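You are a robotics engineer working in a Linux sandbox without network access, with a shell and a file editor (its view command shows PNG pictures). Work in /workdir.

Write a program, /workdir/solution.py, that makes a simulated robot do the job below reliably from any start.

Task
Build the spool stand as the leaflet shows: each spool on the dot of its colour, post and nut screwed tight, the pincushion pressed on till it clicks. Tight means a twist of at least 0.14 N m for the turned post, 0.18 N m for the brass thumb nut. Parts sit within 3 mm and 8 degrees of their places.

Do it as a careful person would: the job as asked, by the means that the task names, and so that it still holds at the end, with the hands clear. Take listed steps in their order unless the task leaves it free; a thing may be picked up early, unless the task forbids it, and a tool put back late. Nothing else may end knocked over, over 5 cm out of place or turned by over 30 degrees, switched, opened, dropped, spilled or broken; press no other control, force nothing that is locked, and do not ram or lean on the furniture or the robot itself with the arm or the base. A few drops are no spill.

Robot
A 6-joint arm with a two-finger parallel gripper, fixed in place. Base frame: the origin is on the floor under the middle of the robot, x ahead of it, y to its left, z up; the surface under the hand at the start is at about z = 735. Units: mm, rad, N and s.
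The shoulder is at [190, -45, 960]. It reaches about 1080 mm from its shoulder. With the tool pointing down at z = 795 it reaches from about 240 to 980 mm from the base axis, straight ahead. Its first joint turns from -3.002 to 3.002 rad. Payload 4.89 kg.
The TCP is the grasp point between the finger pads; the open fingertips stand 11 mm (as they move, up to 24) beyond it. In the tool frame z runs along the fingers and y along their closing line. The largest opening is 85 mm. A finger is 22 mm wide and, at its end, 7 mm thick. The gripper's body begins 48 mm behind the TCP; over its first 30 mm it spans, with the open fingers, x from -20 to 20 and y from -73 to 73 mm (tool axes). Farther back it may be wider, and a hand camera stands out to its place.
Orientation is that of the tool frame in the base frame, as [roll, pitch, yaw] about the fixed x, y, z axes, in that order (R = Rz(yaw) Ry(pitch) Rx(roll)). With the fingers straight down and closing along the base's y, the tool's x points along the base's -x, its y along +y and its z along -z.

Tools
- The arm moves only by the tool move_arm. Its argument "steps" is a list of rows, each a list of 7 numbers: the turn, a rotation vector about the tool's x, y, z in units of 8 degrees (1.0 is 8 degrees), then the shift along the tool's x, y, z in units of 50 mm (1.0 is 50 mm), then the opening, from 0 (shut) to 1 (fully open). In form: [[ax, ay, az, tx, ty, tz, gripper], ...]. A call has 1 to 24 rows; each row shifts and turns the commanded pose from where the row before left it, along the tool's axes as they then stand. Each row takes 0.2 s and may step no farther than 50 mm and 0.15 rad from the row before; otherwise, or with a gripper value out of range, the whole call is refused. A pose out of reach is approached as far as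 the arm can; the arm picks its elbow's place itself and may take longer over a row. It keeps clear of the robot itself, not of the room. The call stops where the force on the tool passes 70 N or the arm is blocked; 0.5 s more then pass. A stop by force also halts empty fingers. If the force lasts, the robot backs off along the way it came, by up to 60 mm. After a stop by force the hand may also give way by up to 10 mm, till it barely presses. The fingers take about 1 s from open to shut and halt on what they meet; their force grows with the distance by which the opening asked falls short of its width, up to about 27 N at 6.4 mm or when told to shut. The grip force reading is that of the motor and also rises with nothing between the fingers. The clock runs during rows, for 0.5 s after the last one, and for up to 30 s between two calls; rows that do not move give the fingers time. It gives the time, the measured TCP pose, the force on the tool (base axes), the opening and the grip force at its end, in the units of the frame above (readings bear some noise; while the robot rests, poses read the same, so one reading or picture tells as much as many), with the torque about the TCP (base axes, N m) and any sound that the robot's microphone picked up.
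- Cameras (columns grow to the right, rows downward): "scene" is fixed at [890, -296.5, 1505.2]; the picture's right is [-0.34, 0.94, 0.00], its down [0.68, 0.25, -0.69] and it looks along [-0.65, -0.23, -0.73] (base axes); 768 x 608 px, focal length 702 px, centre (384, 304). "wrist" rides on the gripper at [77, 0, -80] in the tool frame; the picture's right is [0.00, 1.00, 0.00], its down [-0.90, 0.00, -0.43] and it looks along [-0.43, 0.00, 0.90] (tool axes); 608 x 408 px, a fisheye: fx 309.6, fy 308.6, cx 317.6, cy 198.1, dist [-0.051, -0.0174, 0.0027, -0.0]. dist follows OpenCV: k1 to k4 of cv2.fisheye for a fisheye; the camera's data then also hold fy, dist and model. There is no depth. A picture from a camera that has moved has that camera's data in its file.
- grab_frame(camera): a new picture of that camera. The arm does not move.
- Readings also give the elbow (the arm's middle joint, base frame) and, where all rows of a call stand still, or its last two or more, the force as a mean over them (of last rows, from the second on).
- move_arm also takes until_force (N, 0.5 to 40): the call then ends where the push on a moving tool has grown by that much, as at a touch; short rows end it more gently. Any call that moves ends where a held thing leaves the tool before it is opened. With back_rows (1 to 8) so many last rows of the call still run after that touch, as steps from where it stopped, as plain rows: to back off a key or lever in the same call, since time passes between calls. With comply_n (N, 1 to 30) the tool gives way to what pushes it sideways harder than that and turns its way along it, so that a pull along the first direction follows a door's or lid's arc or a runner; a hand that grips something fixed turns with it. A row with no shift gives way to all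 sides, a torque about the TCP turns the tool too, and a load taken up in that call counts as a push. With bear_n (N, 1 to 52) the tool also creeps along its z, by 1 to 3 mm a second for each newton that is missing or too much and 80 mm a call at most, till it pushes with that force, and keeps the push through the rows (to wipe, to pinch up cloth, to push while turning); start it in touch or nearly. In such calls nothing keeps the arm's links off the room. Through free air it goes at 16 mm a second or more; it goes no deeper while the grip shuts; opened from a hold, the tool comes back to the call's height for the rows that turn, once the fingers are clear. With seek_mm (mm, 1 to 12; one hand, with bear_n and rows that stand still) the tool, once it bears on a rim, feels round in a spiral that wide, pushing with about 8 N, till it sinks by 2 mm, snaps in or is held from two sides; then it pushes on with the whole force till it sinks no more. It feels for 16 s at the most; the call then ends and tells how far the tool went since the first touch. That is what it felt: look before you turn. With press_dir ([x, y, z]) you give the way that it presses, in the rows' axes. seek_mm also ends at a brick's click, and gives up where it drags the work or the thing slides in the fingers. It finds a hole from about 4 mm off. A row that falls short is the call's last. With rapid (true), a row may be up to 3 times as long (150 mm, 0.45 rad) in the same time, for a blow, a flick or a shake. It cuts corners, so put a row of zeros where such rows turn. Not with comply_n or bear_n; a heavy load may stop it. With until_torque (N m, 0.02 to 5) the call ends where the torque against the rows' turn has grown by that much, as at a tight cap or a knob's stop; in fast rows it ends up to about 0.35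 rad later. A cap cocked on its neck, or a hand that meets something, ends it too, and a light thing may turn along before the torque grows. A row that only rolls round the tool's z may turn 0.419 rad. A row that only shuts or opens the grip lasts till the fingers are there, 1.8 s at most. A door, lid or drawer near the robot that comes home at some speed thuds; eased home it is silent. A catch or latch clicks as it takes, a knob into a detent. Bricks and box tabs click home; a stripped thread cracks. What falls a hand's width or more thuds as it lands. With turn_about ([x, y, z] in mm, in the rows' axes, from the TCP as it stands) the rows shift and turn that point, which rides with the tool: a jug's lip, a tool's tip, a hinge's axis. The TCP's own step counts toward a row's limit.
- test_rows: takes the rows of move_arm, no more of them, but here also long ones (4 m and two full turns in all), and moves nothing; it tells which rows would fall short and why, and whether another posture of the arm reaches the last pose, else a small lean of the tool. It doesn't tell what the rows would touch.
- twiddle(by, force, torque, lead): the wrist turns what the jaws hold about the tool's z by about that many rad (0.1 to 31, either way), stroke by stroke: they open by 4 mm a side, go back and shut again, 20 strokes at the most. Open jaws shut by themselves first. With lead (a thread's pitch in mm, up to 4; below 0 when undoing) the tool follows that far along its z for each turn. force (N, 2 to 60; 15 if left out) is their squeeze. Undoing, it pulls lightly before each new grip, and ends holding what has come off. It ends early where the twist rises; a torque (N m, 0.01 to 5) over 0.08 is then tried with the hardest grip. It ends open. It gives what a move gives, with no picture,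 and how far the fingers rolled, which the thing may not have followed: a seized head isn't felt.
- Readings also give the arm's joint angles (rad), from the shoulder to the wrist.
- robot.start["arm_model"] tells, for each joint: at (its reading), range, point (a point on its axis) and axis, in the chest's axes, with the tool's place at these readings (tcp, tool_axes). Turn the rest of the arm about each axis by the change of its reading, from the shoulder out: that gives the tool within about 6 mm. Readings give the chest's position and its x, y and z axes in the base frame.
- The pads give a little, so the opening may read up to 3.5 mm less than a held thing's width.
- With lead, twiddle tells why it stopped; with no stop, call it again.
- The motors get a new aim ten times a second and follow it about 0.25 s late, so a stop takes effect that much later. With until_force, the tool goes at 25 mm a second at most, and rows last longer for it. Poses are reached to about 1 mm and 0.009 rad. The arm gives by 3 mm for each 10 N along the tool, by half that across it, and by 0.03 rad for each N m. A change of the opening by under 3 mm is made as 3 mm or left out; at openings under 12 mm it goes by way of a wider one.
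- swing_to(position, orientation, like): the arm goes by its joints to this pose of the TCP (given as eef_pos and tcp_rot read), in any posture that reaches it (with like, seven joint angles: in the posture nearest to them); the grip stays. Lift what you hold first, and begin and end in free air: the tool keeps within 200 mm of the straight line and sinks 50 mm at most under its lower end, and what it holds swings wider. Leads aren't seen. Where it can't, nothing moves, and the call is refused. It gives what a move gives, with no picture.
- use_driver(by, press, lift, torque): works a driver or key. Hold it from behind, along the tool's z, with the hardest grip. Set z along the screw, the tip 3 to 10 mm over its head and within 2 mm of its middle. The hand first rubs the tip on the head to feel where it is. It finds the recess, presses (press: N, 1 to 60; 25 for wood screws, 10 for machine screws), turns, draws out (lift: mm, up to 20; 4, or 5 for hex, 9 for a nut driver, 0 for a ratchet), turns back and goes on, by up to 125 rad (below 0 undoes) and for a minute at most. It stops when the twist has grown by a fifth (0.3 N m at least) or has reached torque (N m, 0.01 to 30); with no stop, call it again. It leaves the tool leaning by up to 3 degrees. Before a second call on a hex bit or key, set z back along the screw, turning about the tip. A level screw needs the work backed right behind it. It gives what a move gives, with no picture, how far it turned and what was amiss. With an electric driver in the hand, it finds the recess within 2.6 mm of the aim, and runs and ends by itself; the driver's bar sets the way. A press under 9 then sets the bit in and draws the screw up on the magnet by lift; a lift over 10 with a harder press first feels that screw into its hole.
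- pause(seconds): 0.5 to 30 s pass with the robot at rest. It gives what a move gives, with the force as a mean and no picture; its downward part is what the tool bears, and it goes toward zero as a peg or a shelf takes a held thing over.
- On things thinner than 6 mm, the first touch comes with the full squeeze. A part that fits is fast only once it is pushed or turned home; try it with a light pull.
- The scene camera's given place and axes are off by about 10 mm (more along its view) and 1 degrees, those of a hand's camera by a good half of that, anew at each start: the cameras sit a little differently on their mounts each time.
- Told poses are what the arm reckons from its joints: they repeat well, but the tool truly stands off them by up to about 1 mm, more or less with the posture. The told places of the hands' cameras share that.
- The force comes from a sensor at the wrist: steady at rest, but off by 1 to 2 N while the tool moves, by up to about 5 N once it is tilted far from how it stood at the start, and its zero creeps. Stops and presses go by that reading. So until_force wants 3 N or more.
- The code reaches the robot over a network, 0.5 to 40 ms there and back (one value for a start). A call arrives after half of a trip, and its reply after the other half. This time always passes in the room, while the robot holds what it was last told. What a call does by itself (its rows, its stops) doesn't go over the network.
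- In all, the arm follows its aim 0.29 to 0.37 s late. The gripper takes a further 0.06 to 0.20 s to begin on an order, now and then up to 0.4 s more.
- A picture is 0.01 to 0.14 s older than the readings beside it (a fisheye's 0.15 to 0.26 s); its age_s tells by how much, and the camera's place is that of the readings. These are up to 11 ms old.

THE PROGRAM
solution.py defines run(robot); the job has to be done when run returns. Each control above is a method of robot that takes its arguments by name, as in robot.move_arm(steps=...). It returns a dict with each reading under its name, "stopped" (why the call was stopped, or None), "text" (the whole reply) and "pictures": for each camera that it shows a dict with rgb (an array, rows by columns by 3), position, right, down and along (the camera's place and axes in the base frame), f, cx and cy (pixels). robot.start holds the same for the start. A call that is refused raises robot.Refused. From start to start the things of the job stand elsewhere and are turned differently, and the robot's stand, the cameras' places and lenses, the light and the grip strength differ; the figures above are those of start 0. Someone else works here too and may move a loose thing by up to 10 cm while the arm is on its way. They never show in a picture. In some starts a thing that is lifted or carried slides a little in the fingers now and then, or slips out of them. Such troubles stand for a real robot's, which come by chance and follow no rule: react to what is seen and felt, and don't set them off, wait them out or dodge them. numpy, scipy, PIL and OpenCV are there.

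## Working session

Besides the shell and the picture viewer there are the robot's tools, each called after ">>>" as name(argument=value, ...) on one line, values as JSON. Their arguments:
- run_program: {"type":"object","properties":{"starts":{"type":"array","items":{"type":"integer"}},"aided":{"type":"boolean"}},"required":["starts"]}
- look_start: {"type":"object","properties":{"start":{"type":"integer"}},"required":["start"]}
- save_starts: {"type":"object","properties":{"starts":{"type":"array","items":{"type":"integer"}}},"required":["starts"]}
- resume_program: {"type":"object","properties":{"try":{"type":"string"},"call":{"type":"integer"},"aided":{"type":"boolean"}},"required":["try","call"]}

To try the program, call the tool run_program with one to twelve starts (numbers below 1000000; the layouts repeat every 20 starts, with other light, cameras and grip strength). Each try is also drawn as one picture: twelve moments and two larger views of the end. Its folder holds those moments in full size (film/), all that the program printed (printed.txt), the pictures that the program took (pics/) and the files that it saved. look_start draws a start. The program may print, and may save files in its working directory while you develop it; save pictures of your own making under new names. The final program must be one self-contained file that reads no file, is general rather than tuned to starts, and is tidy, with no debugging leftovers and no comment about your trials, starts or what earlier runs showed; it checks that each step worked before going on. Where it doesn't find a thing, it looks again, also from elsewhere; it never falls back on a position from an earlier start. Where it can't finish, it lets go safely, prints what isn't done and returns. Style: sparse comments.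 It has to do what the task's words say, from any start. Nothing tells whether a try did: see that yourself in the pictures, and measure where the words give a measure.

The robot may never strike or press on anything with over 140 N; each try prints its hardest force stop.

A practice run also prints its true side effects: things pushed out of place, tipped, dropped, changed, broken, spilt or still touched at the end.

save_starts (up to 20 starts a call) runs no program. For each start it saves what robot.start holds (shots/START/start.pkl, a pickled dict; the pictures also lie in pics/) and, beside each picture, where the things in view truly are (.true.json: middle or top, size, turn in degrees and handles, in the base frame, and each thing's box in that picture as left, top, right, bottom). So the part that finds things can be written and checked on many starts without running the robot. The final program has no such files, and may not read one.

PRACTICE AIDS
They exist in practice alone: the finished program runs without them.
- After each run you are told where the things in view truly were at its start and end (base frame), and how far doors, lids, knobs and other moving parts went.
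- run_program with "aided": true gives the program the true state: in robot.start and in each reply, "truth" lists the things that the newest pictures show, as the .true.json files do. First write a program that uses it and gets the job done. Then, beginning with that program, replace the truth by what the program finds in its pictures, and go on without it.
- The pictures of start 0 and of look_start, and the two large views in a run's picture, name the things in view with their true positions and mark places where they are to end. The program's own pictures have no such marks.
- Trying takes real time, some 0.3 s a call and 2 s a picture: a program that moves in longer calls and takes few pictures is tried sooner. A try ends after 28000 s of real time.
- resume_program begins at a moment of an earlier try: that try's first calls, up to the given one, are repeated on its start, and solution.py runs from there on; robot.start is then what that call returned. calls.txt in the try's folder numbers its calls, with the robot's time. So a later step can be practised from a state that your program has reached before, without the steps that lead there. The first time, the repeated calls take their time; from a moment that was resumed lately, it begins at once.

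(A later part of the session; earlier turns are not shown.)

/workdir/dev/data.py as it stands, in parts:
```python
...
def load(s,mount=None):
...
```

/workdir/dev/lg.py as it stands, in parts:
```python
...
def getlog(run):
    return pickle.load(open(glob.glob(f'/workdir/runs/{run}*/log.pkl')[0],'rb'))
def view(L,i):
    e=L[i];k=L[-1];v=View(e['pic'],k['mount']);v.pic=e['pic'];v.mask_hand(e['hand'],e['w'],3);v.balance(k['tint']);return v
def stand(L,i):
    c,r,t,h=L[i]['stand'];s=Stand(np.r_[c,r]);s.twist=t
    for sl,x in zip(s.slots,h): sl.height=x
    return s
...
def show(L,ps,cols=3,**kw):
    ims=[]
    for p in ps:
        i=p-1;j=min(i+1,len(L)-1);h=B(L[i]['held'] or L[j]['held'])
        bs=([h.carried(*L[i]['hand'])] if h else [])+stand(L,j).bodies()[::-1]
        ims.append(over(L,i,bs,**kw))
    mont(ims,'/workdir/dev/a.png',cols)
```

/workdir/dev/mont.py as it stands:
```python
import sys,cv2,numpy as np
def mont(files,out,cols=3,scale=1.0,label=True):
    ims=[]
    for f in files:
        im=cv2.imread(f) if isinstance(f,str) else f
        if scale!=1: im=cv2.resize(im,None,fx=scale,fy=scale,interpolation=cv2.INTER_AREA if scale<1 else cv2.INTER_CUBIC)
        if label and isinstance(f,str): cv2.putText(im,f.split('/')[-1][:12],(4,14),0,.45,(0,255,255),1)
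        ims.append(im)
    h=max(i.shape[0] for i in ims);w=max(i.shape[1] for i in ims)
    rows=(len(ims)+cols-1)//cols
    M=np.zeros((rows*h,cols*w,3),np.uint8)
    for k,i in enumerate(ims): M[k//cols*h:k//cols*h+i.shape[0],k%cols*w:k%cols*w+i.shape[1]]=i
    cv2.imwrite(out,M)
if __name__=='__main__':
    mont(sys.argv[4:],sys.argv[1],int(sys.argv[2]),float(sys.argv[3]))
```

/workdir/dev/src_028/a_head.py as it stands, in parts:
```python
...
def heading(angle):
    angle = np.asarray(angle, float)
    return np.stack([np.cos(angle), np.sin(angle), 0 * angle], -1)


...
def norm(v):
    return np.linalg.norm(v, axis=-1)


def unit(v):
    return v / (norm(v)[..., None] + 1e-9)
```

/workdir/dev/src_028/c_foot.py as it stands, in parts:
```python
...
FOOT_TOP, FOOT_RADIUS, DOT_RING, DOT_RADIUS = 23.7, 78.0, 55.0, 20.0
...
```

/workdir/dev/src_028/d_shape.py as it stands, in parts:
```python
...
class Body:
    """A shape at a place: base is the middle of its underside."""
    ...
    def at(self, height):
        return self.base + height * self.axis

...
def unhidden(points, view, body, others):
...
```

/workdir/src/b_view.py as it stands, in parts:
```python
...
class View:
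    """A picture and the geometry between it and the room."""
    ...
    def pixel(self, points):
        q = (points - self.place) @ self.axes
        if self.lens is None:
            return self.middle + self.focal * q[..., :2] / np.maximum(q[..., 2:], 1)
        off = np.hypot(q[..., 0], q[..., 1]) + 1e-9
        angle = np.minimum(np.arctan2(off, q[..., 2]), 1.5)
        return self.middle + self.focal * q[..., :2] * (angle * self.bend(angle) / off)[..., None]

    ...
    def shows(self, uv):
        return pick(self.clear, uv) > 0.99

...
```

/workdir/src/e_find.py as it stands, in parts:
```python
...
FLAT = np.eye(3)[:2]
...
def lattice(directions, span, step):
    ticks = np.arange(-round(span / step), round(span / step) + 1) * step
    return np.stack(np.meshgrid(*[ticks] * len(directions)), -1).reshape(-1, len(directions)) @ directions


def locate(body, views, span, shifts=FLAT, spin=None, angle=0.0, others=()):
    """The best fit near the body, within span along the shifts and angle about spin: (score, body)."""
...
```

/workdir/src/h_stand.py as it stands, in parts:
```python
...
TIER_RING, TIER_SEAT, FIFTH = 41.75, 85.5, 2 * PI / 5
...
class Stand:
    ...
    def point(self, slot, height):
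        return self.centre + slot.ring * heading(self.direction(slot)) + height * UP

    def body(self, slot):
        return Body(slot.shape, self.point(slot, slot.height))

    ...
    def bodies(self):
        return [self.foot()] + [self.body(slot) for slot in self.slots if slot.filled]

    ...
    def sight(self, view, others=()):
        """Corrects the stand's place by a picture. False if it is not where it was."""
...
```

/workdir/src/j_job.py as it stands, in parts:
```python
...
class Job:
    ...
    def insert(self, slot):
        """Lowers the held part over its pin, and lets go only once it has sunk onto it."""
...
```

```bash
cd /workdir/dev; cat data.py | head -40; python3 -c "
from lg import *
L=getlog('031_start26')
show(L,[120,121,122,123,124,125],size=300,k=1.6)
"
```

```text
import pickle,glob,json,time,os,sys
sys.path.insert(0,'/workdir/dev')
for f in sorted(glob.glob('/workdir/src/[a-y]_*.py')): exec(compile(open(f).read(),f,'exec'))
from mont import mont
np.set_printoptions(precision=2,suppress=True,linewidth=200)
def rpy2R(r): return turn([0,0,r[2]])@turn([0,r[1],0])@turn([r[0],0,0])
def raw(s):
    f=[g for g in glob.glob(f'/workdir/runs/01[789]_start{s}/log.pkl')][0]
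    return pickle.load(open(f,'rb'))
def load(s,mount=None):
    log,T=raw(s);V=[]
    if mount is None: mount=np.load(f'/workdir/dev/cal{s}.npy')[4:]
    for tag,pic,r,pose in log:
        v=View(pic,mount);v.tag=tag;v.r=r;v.pose=pose;v.pic=pic
        v.w={'survey':0,'cal':85}.get(tag,44);v.mask_hand((pose[:3],hand_axes(*pose[3:])),v.w,3);V.append(v)
    if os.path.exists(f'/workdir/dev/cal{s}.npy'):
        tt=table_tint([v for v in V if v.tag=='cal'],np.load(f'/workdir/dev/cal{s}.npy')[:4])
        for v in V: v.balance(tt)
    return V,T
def bgr(v): return np.clip(v.raw[:,:,::-1],0,255).astype(np.uint8).copy()
def shape_of(n):
    for k,sh in (('turned post',POST),('thumb nut',NUT),('upper tier',TIER),('bobbin',BOBBIN),('thimble',THIMBLE),('pincushion',CUSHION)):
        if k in n: return sh
    if 'wooden spool' in n: return SPOOLS[list(DOTS).index(n.split()[0])]
def draw(im,v,b,k=1,o=(0,0),col=(0,255,0)):
    P,_=b.outline(v.place,2)
    for p in (v.pixel(P)-o+.5)*k-.5: cv2.circle(im,(int(round(p[0])),int(round(p[1]))),0 if k<3 else 1,col,-1)
def crop(v,b,size=60,k=4,outline=True):
    c=v.pixel(b.middle).astype(int);o=c-size//2
    im=cv2.resize(cv2.getRectSubPix(v.pic['rgb'][:,:,::-1].copy(),(size,size),(float(o[0]+size/2-.5),float(o[1]+size/2-.5))),None,fx=k,fy=k,interpolation=cv2.INTER_CUBIC)
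    if outline: draw(im,v,b,k,o)
    return im
def bodies(s):
    return [Body(shape_of(n),b,a) for n,b,a in pickle.load(open(f'/workdir/dev/b{s}.pkl','rb'))]
```

View /workdir/dev/a.png

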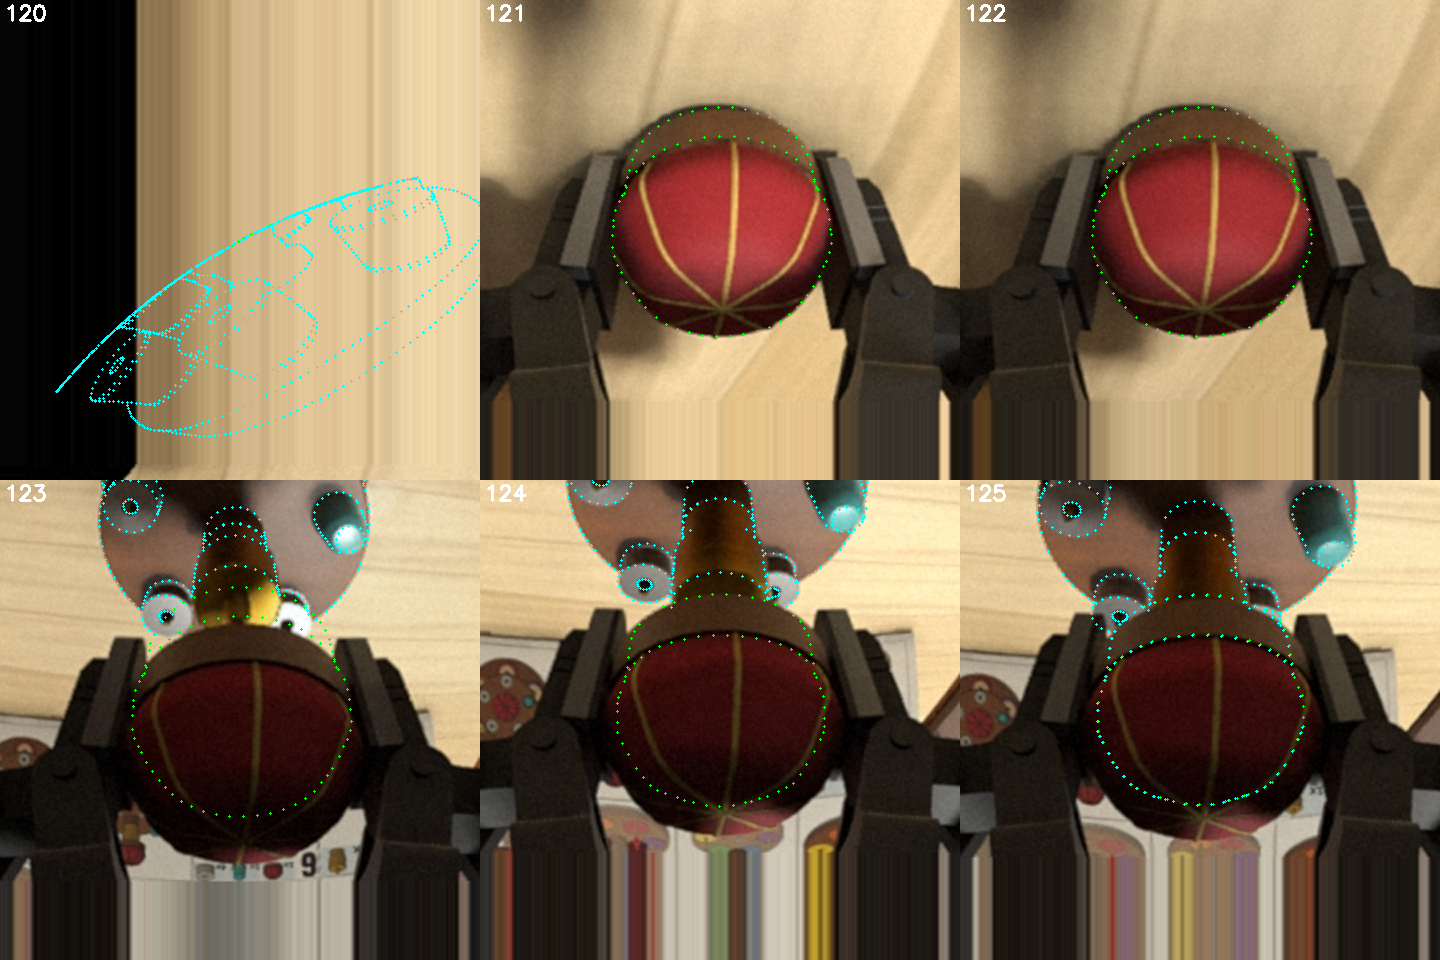

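```bash
cd /workdir; head -5 runs/031_start26/calls.txt | cut -c1-300; awk '$0 ~ /until_force/' runs/031_start26/calls.txt | tail -14 | cut -c1-300; cd dev; python3 -c "
from lg import *
L=getlog('031_start26')
for i in [87,88,275,276,277,278,279,280]:
    e=L[i];ax=e['hand'][1];print(i+1,e['t'],e['hand'][0],'yaw %.2f tilt %.2f'%(np.arctan2(-ax[0,1],ax[1,1]),np.arctan2(ax[2,0],-ax[2,2])),e['w'])
print(L[276]['stand'][0])
"
```

```text
1 1.0 s move_arm
2 5.1 s move_arm
3 6.1 s pause
4 6.2 s grab_frame
5 8.1 s move_arm
88 954.6 [ 379.04 -443.95  908.93] yaw 0.30 tilt 0.00 0.0
89 962.5 [ 623.89 -505.75  815.08] yaw 1.05 tilt -0.00 36.8
276 2325.7 [ 333.26 -407.85  813.88] yaw -0.78 tilt -0.00 61.6
277 2336.1 [ 335.42 -409.58  813.57] yaw -1.05 tilt 0.01 61.6
278 2346.9 [ 334.99 -408.19  813.82] yaw -0.52 tilt 0.00 61.6
279 2358.4 [ 335.65 -409.07  813.77] yaw -1.31 tilt 0.00 61.6
280 2362.3 [ 333.13 -403.47  816.06] yaw -1.05 tilt -0.30 61.6
281 2369.9 [ 332.49 -405.43  760.36] yaw -1.05 tilt -0.30 46.4
[ 399.29 -487.56  757.33]
```

```bash
cd /workdir; grep -n -B3 -A4 "met something on its way to the bobbin" runs/031_start26/printed.txt | cut -c1-200; grep -l "met something" runs/*/printed.txt; ls runs/031_start26/film; cd dev; python3 -c "
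from lg import *
L=getlog('031_start26')
for i in range(105,112):
    e=L[i];ax=e['hand'][1];print(i+1,e['t'],e['hand'][0],'yaw %.2f tilt %.2f'%(np.arctan2(-ax[0,1],ax[1,1]),np.arctan2(ax[2,0],-ax[2,2])),e['w'])
"
```

```text
154-[1066s p106]   stand True 0.67 [ 398.4 -486.1  757.4] d [-0.4 -0.1 -0. ] red 89.9 tw -0.5
155-[1066s p106]  seen True 0.32 [0.3 0.5 0. ]  err[-0.5 -1.6 -1.4] tilt0
156-[1072s p107]  confirm bobbin 0.64 [ 338.5 -380.5  740.4] d [-0.3 -0.   0. ]  err[-0.5 -1.5 -0.6] tilt0
157:bobbin: the hand met something on its way to the bobbin
158-[1083s p108]  confirm bobbin 0.64 [ 338.5 -380.7  740.4] d [ 0.1 -0.3  0. ]  err[-0.5 -1.7 -0.6] tilt0
159-[1090s p109] TAKE bobbin w 19.6 0.57 held [-0.4 -0.9 26.2] tilt 0.00 pose [-0.3  0.  -0. ]
160-[1101s p110]   track free 0.15 [-3.4  0.  -7.6] 12deg slid 0.15 0.0   err[-0.3 -1.  -0.2] tilt0
161-[1101s p110]   stand True 0.66 [ 398.1 -485.9  757.3] d [-0.3  0.2 -0.1] red 89.9 tw 0.7
runs/028_start13/printed.txt
runs/031_start22/printed.txt
runs/031_start26/printed.txt
00_0s.png
01_38s.png
02_120s.png
03_238s.png
04_372s.png
05_511s.png
06_838s.png
07_1146s.png
08_1432s.png
09_1690s.png
10_2104s.png
11_2409s.png
106 1066.4 [ 372.97 -518.91  912.63] yaw 1.05 tilt -0.00 31.2
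107 1072.1 [ 339.27 -379.58  816.51] yaw 0.78 tilt -0.01 37.2
108 1082.8 [ 338.41 -380.44  815.17] yaw -0.26 tilt -0.00 37.2
109 1089.5 [ 338.65 -380.77  760.65] yaw -0.26 tilt 0.00 19.6
110 1100.7 [ 420.2  -521.82  916.1 ] yaw 2.36 tilt 0.01 19.6
111 1104.4 [ 422.03 -520.55  899.97] yaw 2.36 tilt 0.01 19.6
112 1113.5 [ 422.51 -520.5   877.98] yaw 2.35 tilt 0.01 19.6
```

```bash
cd /workdir; grep -B2 -A2 "met something" runs/028_start13/printed.txt runs/031_start22/printed.txt | cut -c1-220; grep -m1 "stand True" runs/028_start13/printed.txt runs/031_start22/printed.txt | cut -c1-200; python3 -c "
import sys;sys.path.insert(0,'dev')
from mont import mont
import cv2,glob
f=sorted(glob.glob('runs/031_start26/film/*'))
ims=[cv2.imread(f[i]) for i in (2,3,6,7)]
print(ims[0].shape)
mont(ims,'dev/a.png',2)"
```

```text
runs/028_start13/printed.txt-[594s p67] REACH time_s: 594.3 | eef_pos: [81.6, -455.5, 923.9] | tcp_rot: [2.854, -0.028, -0.171] | force: [1.5, -0.7, 0.7] | torque: [0.13, 0.23, -0.06] | gripper_width: 35.0 | grasp_force:
runs/028_start13/printed.txt-[610s p68]  confirm nut 0.53 [  30.7 -460.9  747.8] d [0.1 0.5 0. ]  err[ 0.7 -0.9 -1.2] tilt90
runs/028_start13/printed.txt:nut: the hand met something on its way to the nut
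runs/028_start13/printed.txt-[618s p69]  confirm nut 0.54 [  30.3 -460.9  747.8] d [-0.4  0.   0. ]  err[ 0.3 -0.9 -1.2] tilt90
runs/028_start13/printed.txt:nut: the hand met something on its way to the nut
runs/028_start13/printed.txt-[626s p70]  confirm nut 0.52 [  30.4 -460.9  747.8] d [ 0.1 -0.   0. ]  err[ 0.4 -0.9 -1.2] tilt90
runs/028_start13/printed.txt:nut: the hand met something on its way to the nut
runs/028_start13/printed.txt-[634s p71]  confirm nut 0.53 [  30.6 -460.9  747.8] d [0.2 0.  0. ]  err[ 0.6 -0.9 -1.2] tilt90
runs/028_start13/printed.txt:nut: the hand met something on its way to the nut
runs/028_start13/printed.txt-[643s p72]  confirm nut 0.52 [  30.5 -460.6  747.8] d [-0.1  0.3  0. ]  err[ 0.5 -0.6 -1.2] tilt90
runs/028_start13/printed.txt-[650s p73] TAKE nut w 28.1 0.47 held [15.2 -0.8 35.1] tilt -0.79 pose [-0.3  0.8 -0. ]
--
runs/031_start22/printed.txt-[1022s p101]  seen True 0.31 [0.1 0.5 0. ]  err[-0.9  0.  -1.7] tilt0
runs/031_start22/printed.txt-[1029s p102]  confirm bobbin 0.58 [ 512.  -778.1  740.4] d [-0.  -0.5  0. ]  err[-1.  -0.1 -0.6] tilt0
runs/031_start22/printed.txt:bobbin: the hand met something on its way to the bobbin
runs/031_start22/printed.txt-[1041s p103]  confirm bobbin 0.62 [ 512.7 -777.8  740.4] d [0.6 0.3 0. ]  err[-0.3  0.2 -0.6] tilt0
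runs/031_start22/printed.txt-bobbin: the bobbin was not caught
runs/031_start22/printed.txt-[1064s p106] STOCK pin(255,-393) thi(345,-654) bob(489,-841)
runs/031_start22/printed.txt-[1074s p107]  confirm bobbin 0.64 [ 488.6 -841.6  740.4] d [-0.  -0.3  0. ]  err[-1.4  0.4 -0.6] tilt0
runs/031_start22/printed.txt:bobbin: the hand met something on its way to the bobbin
runs/031_start22/printed.txt-[1090s p108]  confirm bobbin 0.62 [ 488.7 -841.9  740.4] d [ 0.1 -0.2  0. ]  err[-1.3  0.1 -0.6] tilt0
runs/031_start22/printed.txt:bobbin: the hand met something on its way to the bobbin
runs/031_start22/printed.txt-[1102s p109]  confirm bobbin 0.61 [ 489.  -841.8  740.4] d [0.3 0.  0. ]  err[-1.   0.2 -0.6] tilt0
runs/031_start22/printed.txt:bobbin: the hand met something on its way to the bobbin
runs/031_start22/printed.txt-[1114s p110]  confirm bobbin 0.68 [ 489.  -841.8  740.4] d [-0.1  0.   0. ]  err[-1.   0.2 -0.6] tilt0
runs/031_start22/printed.txt-[1121s p111] TAKE bobbin w 20.3 0.64 held [-3.   0.6 28.4] tilt 0.30 pose [-4.2  0.3 -0. ]
runs/028_start13/printed.txt:[111s p16]   stand True 0.79 [ 400.5 -536.5  758.3] d [-0.1 -0.4  0.3] red 90.0 tw 0.0
runs/031_start22/printed.txt:[136s p18]   stand True 0.79 [ 299.1 -534.7  758.2] d [ 0.1 -0.2 -0. ] red 90.0 tw 0.0
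(400, 640, 3)
```

View /workdir/dev/a.png

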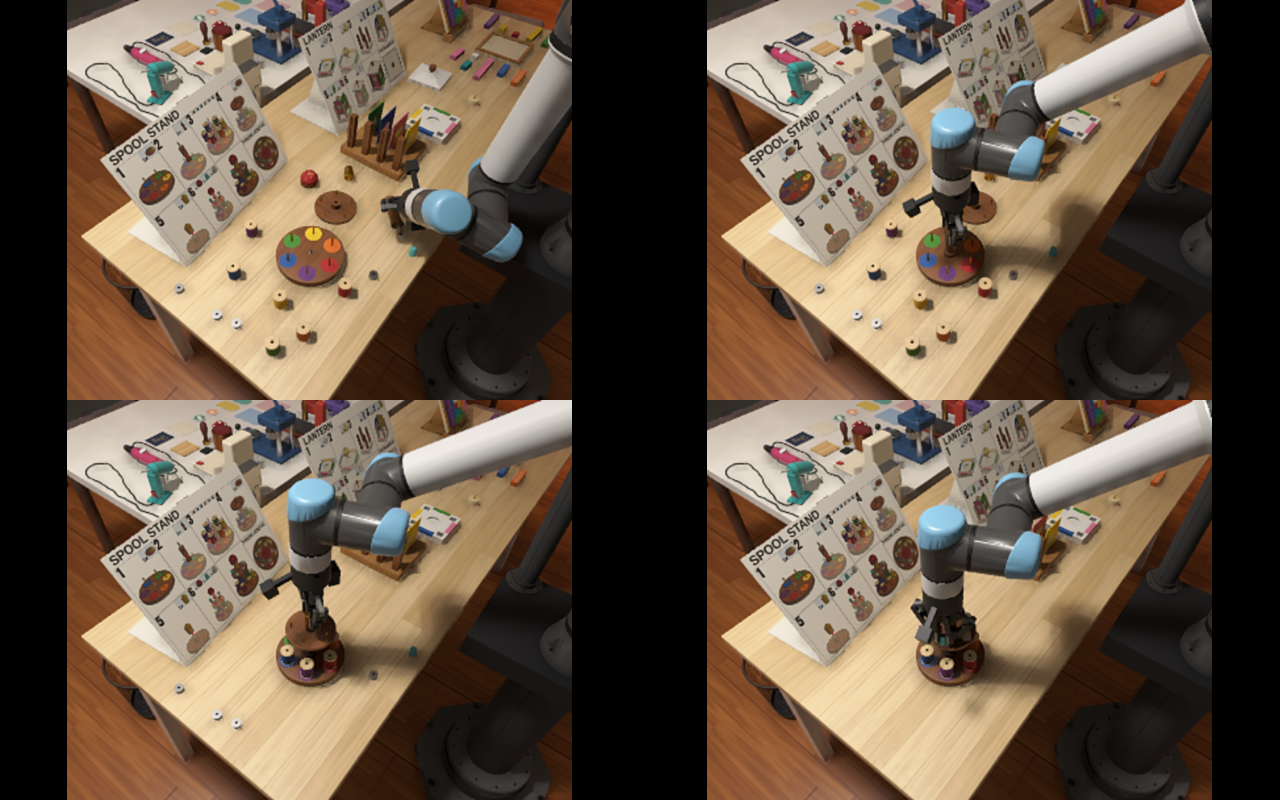

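```bash
cd /workdir; ls runs/*/pics/*scene*.png 2>/dev/null | grep -v "000_" | head -20; python3 -c "
import sys;sys.path.insert(0,'dev')
from mont import mont
import cv2,glob
f=sorted(glob.glob('runs/031_start26/film/*'))
ims=[cv2.resize(cv2.imread(f[i])[100:280,230:410],None,fx=3.5,fy=3.5,interpolation=cv2.INTER_CUBIC) for i in (4,5,6,8)]
mont(ims,'dev/a.png',2)"
```

```text
runs/003_start0/pics/007_scene.png
runs/008_start1/pics/015_scene.png
runs/008_start1/pics/025_scene.png
runs/009_start1/pics/026_scene.png
runs/009_start1/pics/033_scene.png
runs/009_start1/pics/037_scene.png
runs/009_start1/pics/041_scene.png
runs/010_start1/pics/039_scene.png
runs/011_start1/pics/035_scene.png
runs/012_start1/pics/044_scene.png
runs/012_start1/pics/160_scene.png
runs/013_start1/pics/161_scene.png
runs/013_start1/pics/208_scene.png
runs/014_start1/pics/188_scene.png
runs/015_start1/pics/190_scene.png
runs/015_start1/pics/196_scene.png
runs/015_start1/pics/199_scene.png
runs/015_start1/pics/202_scene.png
runs/015_start1/pics/227_scene.png
runs/016_start1/pics/229_scene.png
```

View /workdir/dev/a.png

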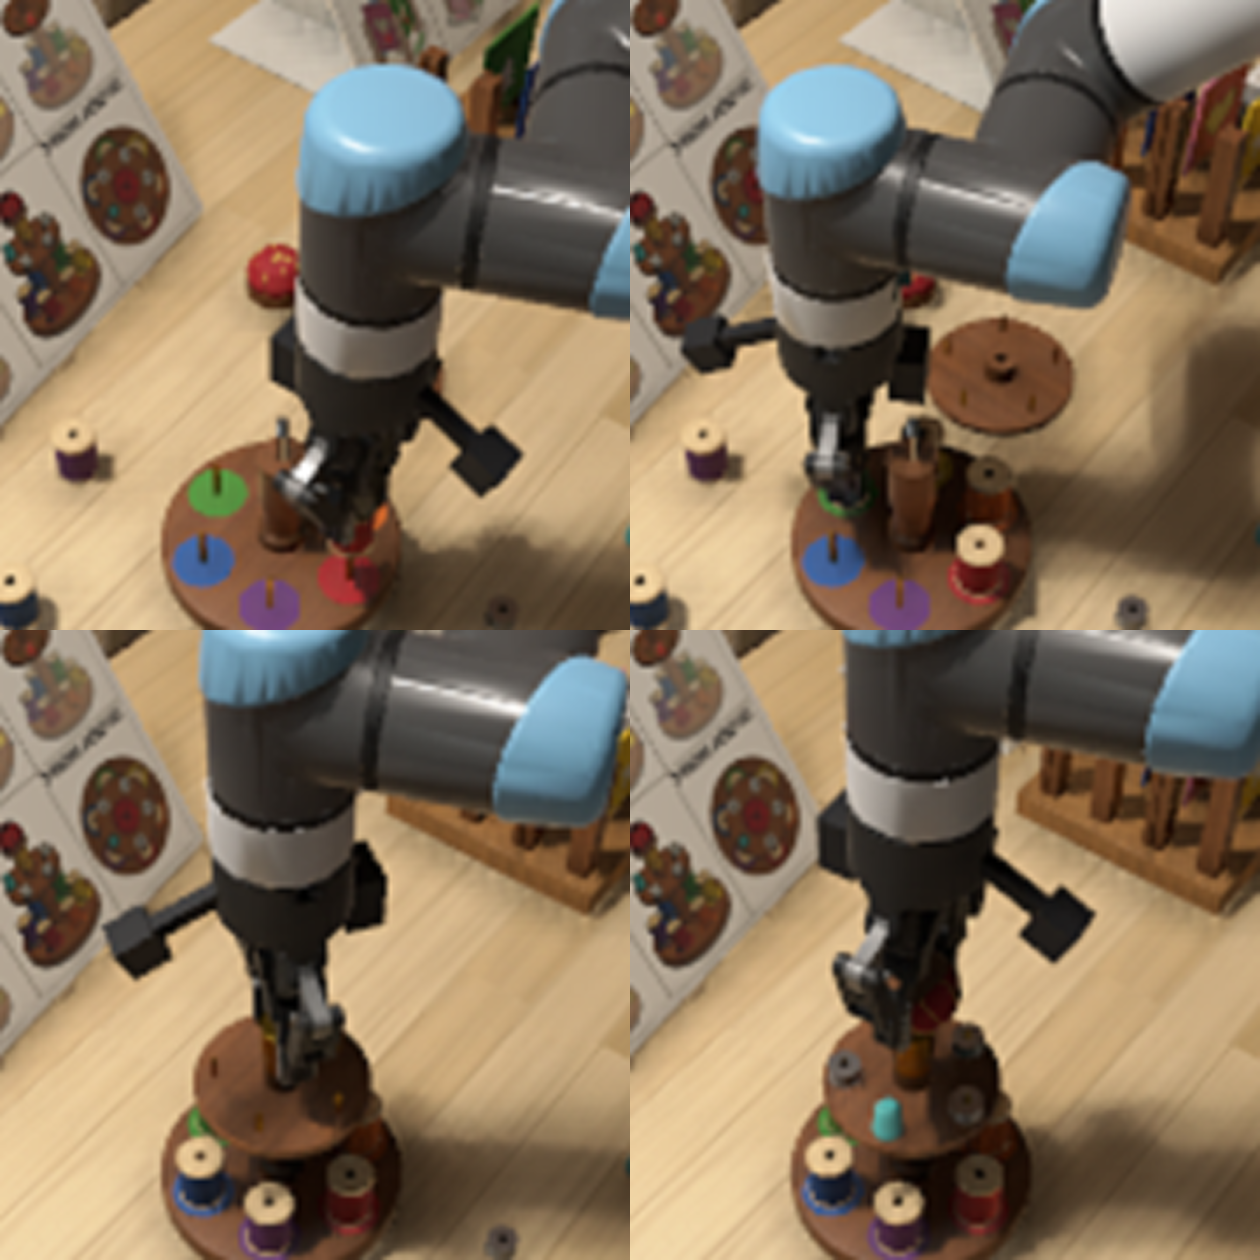

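```bash
cd /workdir/dev; cat runs 2>/dev/null; python3 - <<'P'
from data import *
import re
ims=[]
for f in sorted(glob.glob('/workdir/runs/01[2-6]_start1/pics/*_scene.png')+glob.glob('/workdir/runs/00[89]_start1/pics/*_scene.png')):
    n=int(os.path.basename(f)[:3]);d=os.path.dirname(f)
    w=[g for g in glob.glob(d+'/*_wrist.json') if abs(int(os.path.basename(g)[:3])-n)<=1]
    if not w or n==0: continue
    w=sorted(w,key=lambda g:int(os.path.basename(g)[:3]))[0]
    cj=json.load(open(f[:-4]+'.json'));wj=json.load(open(w))
    rgb=cv2.imread(f)[:,:,::-1];cj['rgb']=rgb;v=View(cj)
    A=np.array([wj[k] for k in('right','down','along')]).T;C=np.array([[0,1,0],[-.9,0,-.43],[-.43,0,.9]]).T
    u,_,vv=np.linalg.svd(A@C.T);R=u@vv;p=np.array(wj['position'])-R@[77,0,-80]
    side=abs(R[:,1]@unit((v.place-p)*[1,1,0]))
    print(f,p,'%.2f'%side)
    if side<.8: continue
    c=v.pixel(p+R@[0,0,-90]);size=170;k=3.5;o=c-size/2
    im=cv2.resize(cv2.getRectSubPix(rgb[:,:,::-1].copy(),(size,size),(float(c[0]-.5),float(c[1]-.5))),None,fx=k,fy=k,interpolation=cv2.INTER_CUBIC)
    im=(255*(im/255.)**.6).astype(np.uint8)
    P=lambda q:tuple(((v.pixel(p+R@np.array(q,float))-o+.5)*k-.5).astype(int).tolist())
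    cs=[(x,y,z) for x in(-40,-63) for y in(-21,21) for z in(-100,-142)]
    for a in cs:
        for b in cs:
            if sum(np.array(a)!=np.array(b))==1: cv2.line(im,P(a),P(b),(0,255,0),1)
    for q in[(77,0,-80),(0,0,0),(0,0,-100),(0,0,-150)]: cv2.circle(im,P(q),3,(0,0,255),-1)
    ims.append(im)
mont(ims[:4],'a.png',2)
P
```

```text
/workdir/runs/008_start1/pics/015_scene.png [ 439.43 -592.25  840.99] 0.10
/workdir/runs/009_start1/pics/033_scene.png [ 450.12 -586.35  845.69] 0.88
/workdir/runs/009_start1/pics/037_scene.png [ 450.13 -586.43  845.97] 0.98
/workdir/runs/009_start1/pics/041_scene.png [ 450.29 -586.47  846.06] 0.99
/workdir/runs/012_start1/pics/160_scene.png [ 450.35 -586.09  962.69] 0.08
/workdir/runs/016_start1/pics/320_scene.png [ 450.93 -585.34  980.73] 0.94
```

```bash
cd /workdir; for r in 028_start13 028_start3 028_start7 031_start22 031_start25 031_start26 031_start29 031_start33 031_start39; do echo "== $r"; for k in 5.5 35.3 3.8 9.0; do echo -n "  $k: "; grep -E "depth .* of $k" runs/$r/printed.txt | head -14 | sed -E 's/.*depth (-?[0-9.]+) of.*off \[ *(-?[0-9.]+) +(-?[0-9.]+).*/\1(\2,\3)/' | tr '\n' ' '; echo; done; done
```

```text
== 028_start13
  5.5: 5.8(-0.6,-0.1) 
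  35.3: 34.7(-0.1,0.3) 
  3.8: 0.4(0.4,-0.) 4.1(-0.5,-0.2) 
  9.0: 8.2(0.6,0.1) 
== 028_start3
  5.5: 5.8(-0.1,0.5) 
  35.3: 34.9(0.2,0.4) 
  3.8: 3.9(-0.9,-0.) 
  9.0: -0.5(-0.,-0.) 8.1(4.3,-0.1) 
== 028_start7
  5.5: 6.1(-0.8,-0.1) 
  35.3: 35.2(-0.5,0.3) 
  3.8: 4.9(0.5,-0.2) 
  9.0: 1.9(0.5,0.) 7.9(1.4,-0.) 
== 031_start22
  5.5: 5.7(-0.5,-0.5) 
  35.3: 35.1(-0.,0.1) 
  3.8: 0.9(0.4,0.) 4.1(-0.9,0.3) 
  9.0: 7.8(0.6,0.2) 
== 031_start25
  5.5: 5.9(-0.2,-0.2) 
  35.3: 35.1(0.5,-0.2) 
  3.8: 5.0(-0.6,-0.4) 
  9.0: 8.5(-0.1,0.1) 
== 031_start26
  5.5: -1.1(1.2,-0.3) 5.8(-1.1,-0.) 
  35.3: 36.0(0.1,-0.) 
  3.8: 3.8(-0.7,0.8) 
  9.0: 7.2(-0.6,0.2) -1.1(-0.3,-0.3) -0.8(0.1,-0.1) -0.7(-1.5,-0.1) -0.8(-0.8,-0.4) -0.5(1.3,0.2) -0.3(1.9,-0.) -0.9(-0.2,1.7) -0.7(-4.6,1.4) -0.4(-0.,-1.2) -0.2(0.5,-0.8) -0.4(-2.,0.2) -0.4(-1.,-0.2) -0.6(2.2,0.2) 
== 031_start29
  5.5: 6.2(-0.3,0.4) 
  35.3: 18.7(0.4,0.2) -1.5(-2.,-0.4) -0.5(1.,-0.4) -0.8(0.,1.3) 10.9(0.4,-0.5) -1.1(-2.3,0.) -0.7(2.2,-0.5) 0.0(-0.9,0.5) -0.7(1.4,1.1) -0.8(-1.4,-0.6) -1.0(1.3,-1.7) 35.2(0.4,-0.2) 
  3.8: -0.2(-0.4,-0.) 0.1(-1.2,-0.5) -0.9(0.8,0.) 0.3(-0.4,0.6) 4.1(-0.9,-0.4) 
  9.0: 
== 031_start33
  5.5: 5.8(-0.2,0.1) 
  35.3: 34.7(0.3,0.1) 
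  3.8: 4.2(-0.9,-0.4) 
  9.0: 8.0(0.2,-0.4) 
== 031_start39
  5.5: 5.8(-0.2,-0.2) 
  35.3: 10.7(0.1,-0.5) 10.6(-1.1,-0.1) -1.4(1.1,-0.6) 10.8(0.,0.8) -1.3(0.4,-1.5) -1.3(-2.2,0.3) -1.4(2.2,-0.4) -0.2(-0.7,0.8) -0.9(0.7,0.6) 10.6(-0.6,-0.7) -1.3(1.2,-0.8) 11.0(0.3,-0.5) 10.6(-0.8,0.3) -1.2(1.4,-0.3) 
  3.8: 4.1(-1.1,0.7) 
  9.0: -1.0(0.,-0.6) 7.8(3.4,0.4) 
```

View /workdir/dev/a.png

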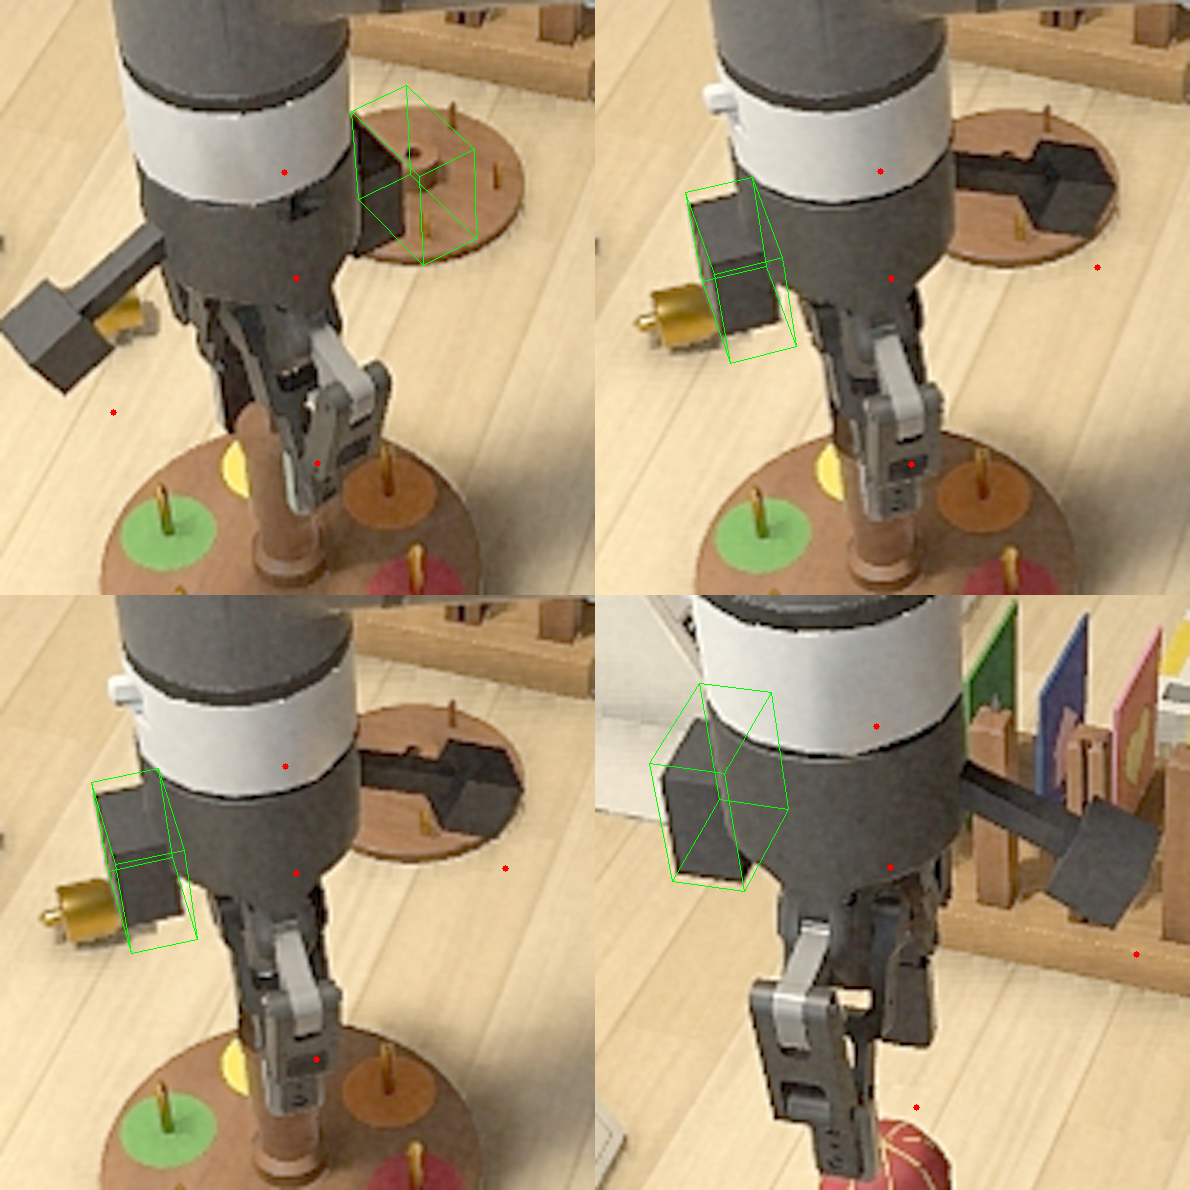

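```bash
cd /workdir/dev; cat > t_thim.py <<'P'
from lg import *
for r in '028_start13 028_start3 028_start7 031_start22 031_start25 031_start26 031_start33 031_start39'.split():
    L=getlog(r);first=None
    for i,e in enumerate(L[:-1]):
        if not e['stand'] or e['stand'][3][13] is None: continue
        s=stand(L,i+1);v=view(L,i);b=s.body(s.slots[13])
        if not v.shows(v.pixel(b.middle+lattice(FLAT,8,8))).all() or norm(v.place-b.middle)>250: continue
        T={t['name']:t for t in e['truth']}
        th=[t for n,t in T.items() if 'thimble' in n];ft=[t for n,t in T.items() if 'upper tier' in n]
        if not th or not ft: continue
        others=[q for q in s.bodies() if norm(q.base-b.base)>1e-6]
        sc,f=locate(b,[v],4,others=others)
        goal=s.centre+TIER_RING*heading(s.red+4*FIFTH)
        tr=np.array(th[0]['centre'])-ft[0]['centre']-[39.7,12.9,0]
        print(r,i+1,'%.2f'%sc,'seen-goal',(f.base-goal)[:2],'true',tr[:2],'seen-pin',(f.base-b.base)[:2],'tw %.1f'%np.degrees(s.twist),'truetw',ft[0].get('turn',ft[0].get('yaw')),'cam',(v.place-b.middle).round())
        first=(first or 0)+1
        if first>=2: break
print(ft[0])
P
python3 t_thim.py
cat > t_empty.py <<'P'
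from lg import *
from collections import defaultdict
R=defaultdict(list)
for r in '028_start13 028_start3 031_start22 031_start25 031_start29 031_start33 031_start39'.split():
    L=getlog(r)
    for i,e in enumerate(L[:-1]):
        if not e['stand'] or e['held'] or L[i+1]['held']: continue
        s=stand(L,i)
        if norm((e['hand'][0]-s.centre)[:2])>70: continue
        v=view(L,i);s.sight(v)
        for sl in s.slots:
            if sl.upper and not s.tier.filled or sl.ring==DOT_RING and s.tier.filled: continue
            k=s.slots.index(sl)
            if not sl.ring and k and not sl.filled and not s.slots[{7:0,8:7,14:8}[k]].filled: continue
            was=sl.filled;h=sl.height
            if was and not sl.ring and any(q.filled for q in s.slots[k+1:] if not q.ring): continue
            others=[q for q in s.bodies() if not was or norm(q.base-s.body(sl).base)>1e-6]
            b=Body(sl.shape,s.point(sl,h if was else sl.rest))
            if not v.shows(v.pixel(b.middle)[None]).all() or not unhidden(b.at(b.shape.height)[None],v,b,others).all(): continue
            sc,f=locate(b,[v],4,others=others)
            R[sl.shape.name.split()[-1],was].append((sc,norm(f.base-b.base)))
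for k in sorted(R):
    a=np.array(R[k]);print(k,len(a),'score',np.percentile(a[:,0],[0,5,25,50,75,95,100]),'off',np.percentile(a[:,1],[50,90,100]))
P
python3 t_empty.py
```

```text
028_start13 113 0.69 seen-goal [-1.13  0.31] true [-1.7  0.1] seen-pin [-0.92 -0.32] tw 0.9 truetw -36.0 cam [ 69.  16. 137.]
028_start13 116 0.72 seen-goal [-1.4   1.03] true [-1.7  0.1] seen-pin [-1.19  0.39] tw 0.9 truetw -36.0 cam [-56.  59. 179.]
028_start3 111 0.68 seen-goal [-0.35 -0.1 ] true [-0.7  0.1] seen-pin [-0.08 -0.9 ] tw 1.1 truetw -35.0 cam [ 79.  20. 135.]
028_start3 114 0.69 seen-goal [-0.88  0.38] true [-0.7  0.1] seen-pin [-0.61 -0.41] tw 1.1 truetw -35.0 cam [-68.  92. 154.]
028_start7 128 0.68 seen-goal [-1.13 -0.57] true [-1.7 -0.9] seen-pin [-1.18 -0.41] tw -0.2 truetw 108.0 cam [ 77.  23. 135.]
028_start7 131 0.57 seen-goal [-1.71 -0.44] true [-1.7 -0.9] seen-pin [-1.76 -0.28] tw -0.2 truetw 108.0 cam [-64.  66. 177.]
031_start22 121 0.68 seen-goal [-1.18  1.2 ] true [-1.7  1.1] seen-pin [-0.74 -0.06] tw 1.8 truetw 37.0 cam [ 70.  18. 131.]
031_start22 125 0.68 seen-goal [-1.8   1.32] true [-1.7  1.1] seen-pin [-1.37  0.06] tw 1.8 truetw 37.0 cam [-40.  57. 174.]
031_start25 113 0.68 seen-goal [-0.86  1.34] true [-0.7  2.1] seen-pin [-0.49  0.23] tw 1.6 truetw 37.0 cam [ 73.  24. 136.]
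031_start25 117 0.59 seen-goal [-1.53  1.82] true [-0.7  2.1] seen-pin [-1.15  0.71] tw 1.6 truetw 37.0 cam [-79.  51. 178.]
031_start26 119 0.69 seen-goal [-0.59 -0.75] true [-0.7 -0.9] seen-pin [-0.74 -0.27] tw -0.7 truetw 180.0 cam [ 75.  23. 125.]
031_start26 123 0.73 seen-goal [-1.11 -0.39] true [-0.7 -0.9] seen-pin [-1.26  0.09] tw -0.7 truetw 180.0 cam [-48.  67. 167.]
031_start33 118 0.68 seen-goal [-0.61 -0.11] true [-0.7  0.1] seen-pin [-0.61 -0.11] tw 0.0 truetw 36.0 cam [ 72.  17. 129.]
031_start33 122 0.68 seen-goal [-1.42  0.55] true [-0.7  0.1] seen-pin [-1.42  0.55] tw 0.0 truetw 36.0 cam [-91.  45. 172.]
031_start39 174 0.67 seen-goal [-1.01  0.73] true [-0.7  1.1] seen-pin [-0.53 -0.7 ] tw 2.1 truetw -35.0 cam [ 73.  20. 143.]
031_start39 178 0.67 seen-goal [-1.54  1.32] true [-0.7  1.1] seen-pin [-1.06 -0.1 ] tw 2.1 truetw -35.0 cam [-97.  76. 160.]
{'name': 'upper tier', 'centre': [348.0, -536.0, 857.0], 'size': [110.0, 110.0, 25.0], 'yaw': -35.0, 'tilt': 0, 'foot_top_z': [844.0, 869.0]}
('bobbin', False) 223 score [0.   0.01 0.01 0.02 0.04 0.08 0.2 ] off [4.22 5.83 7.59]
('bobbin', True) 63 score [0.2  0.34 0.43 0.64 0.72 0.77 0.81] off [0.62 2.19 2.38]
('nut', False) 26 score [0.   0.   0.   0.   0.   0.01 0.01] off [4.42 4.75 4.92]
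('nut', True) 72 score [0.18 0.32 0.37 0.41 0.44 0.51 0.54] off [0.49 1.05 1.46]
('pincushion', False) 69 score [0.   0.   0.   0.01 0.01 0.02 0.05] off [4.62 5.71 6.89]
('pincushion', True) 2 score [0.48 0.48 0.52 0.55 0.59 0.63 0.63] off [1.37 2.26 2.48]
('post', True) 70 score [0.14 0.17 0.28 0.31 0.36 0.44 0.52] off [0.73 1.22 3.61]
('spool', False) 235 score [0.   0.   0.02 0.03 0.04 0.06 0.21] off [5.89 6.28 7.08]
('spool', True) 83 score [0.27 0.47 0.54 0.61 0.64 0.66 0.69] off [0.71 1.59 2.38]
('thimble', False) 69 score [0.   0.01 0.01 0.02 0.02 0.04 0.07] off [3.81 6.77 8.22]
('thimble', True) 8 score [0.54 0.58 0.68 0.68 0.68 0.69 0.69] off [0.83 0.98 1.  ]
```

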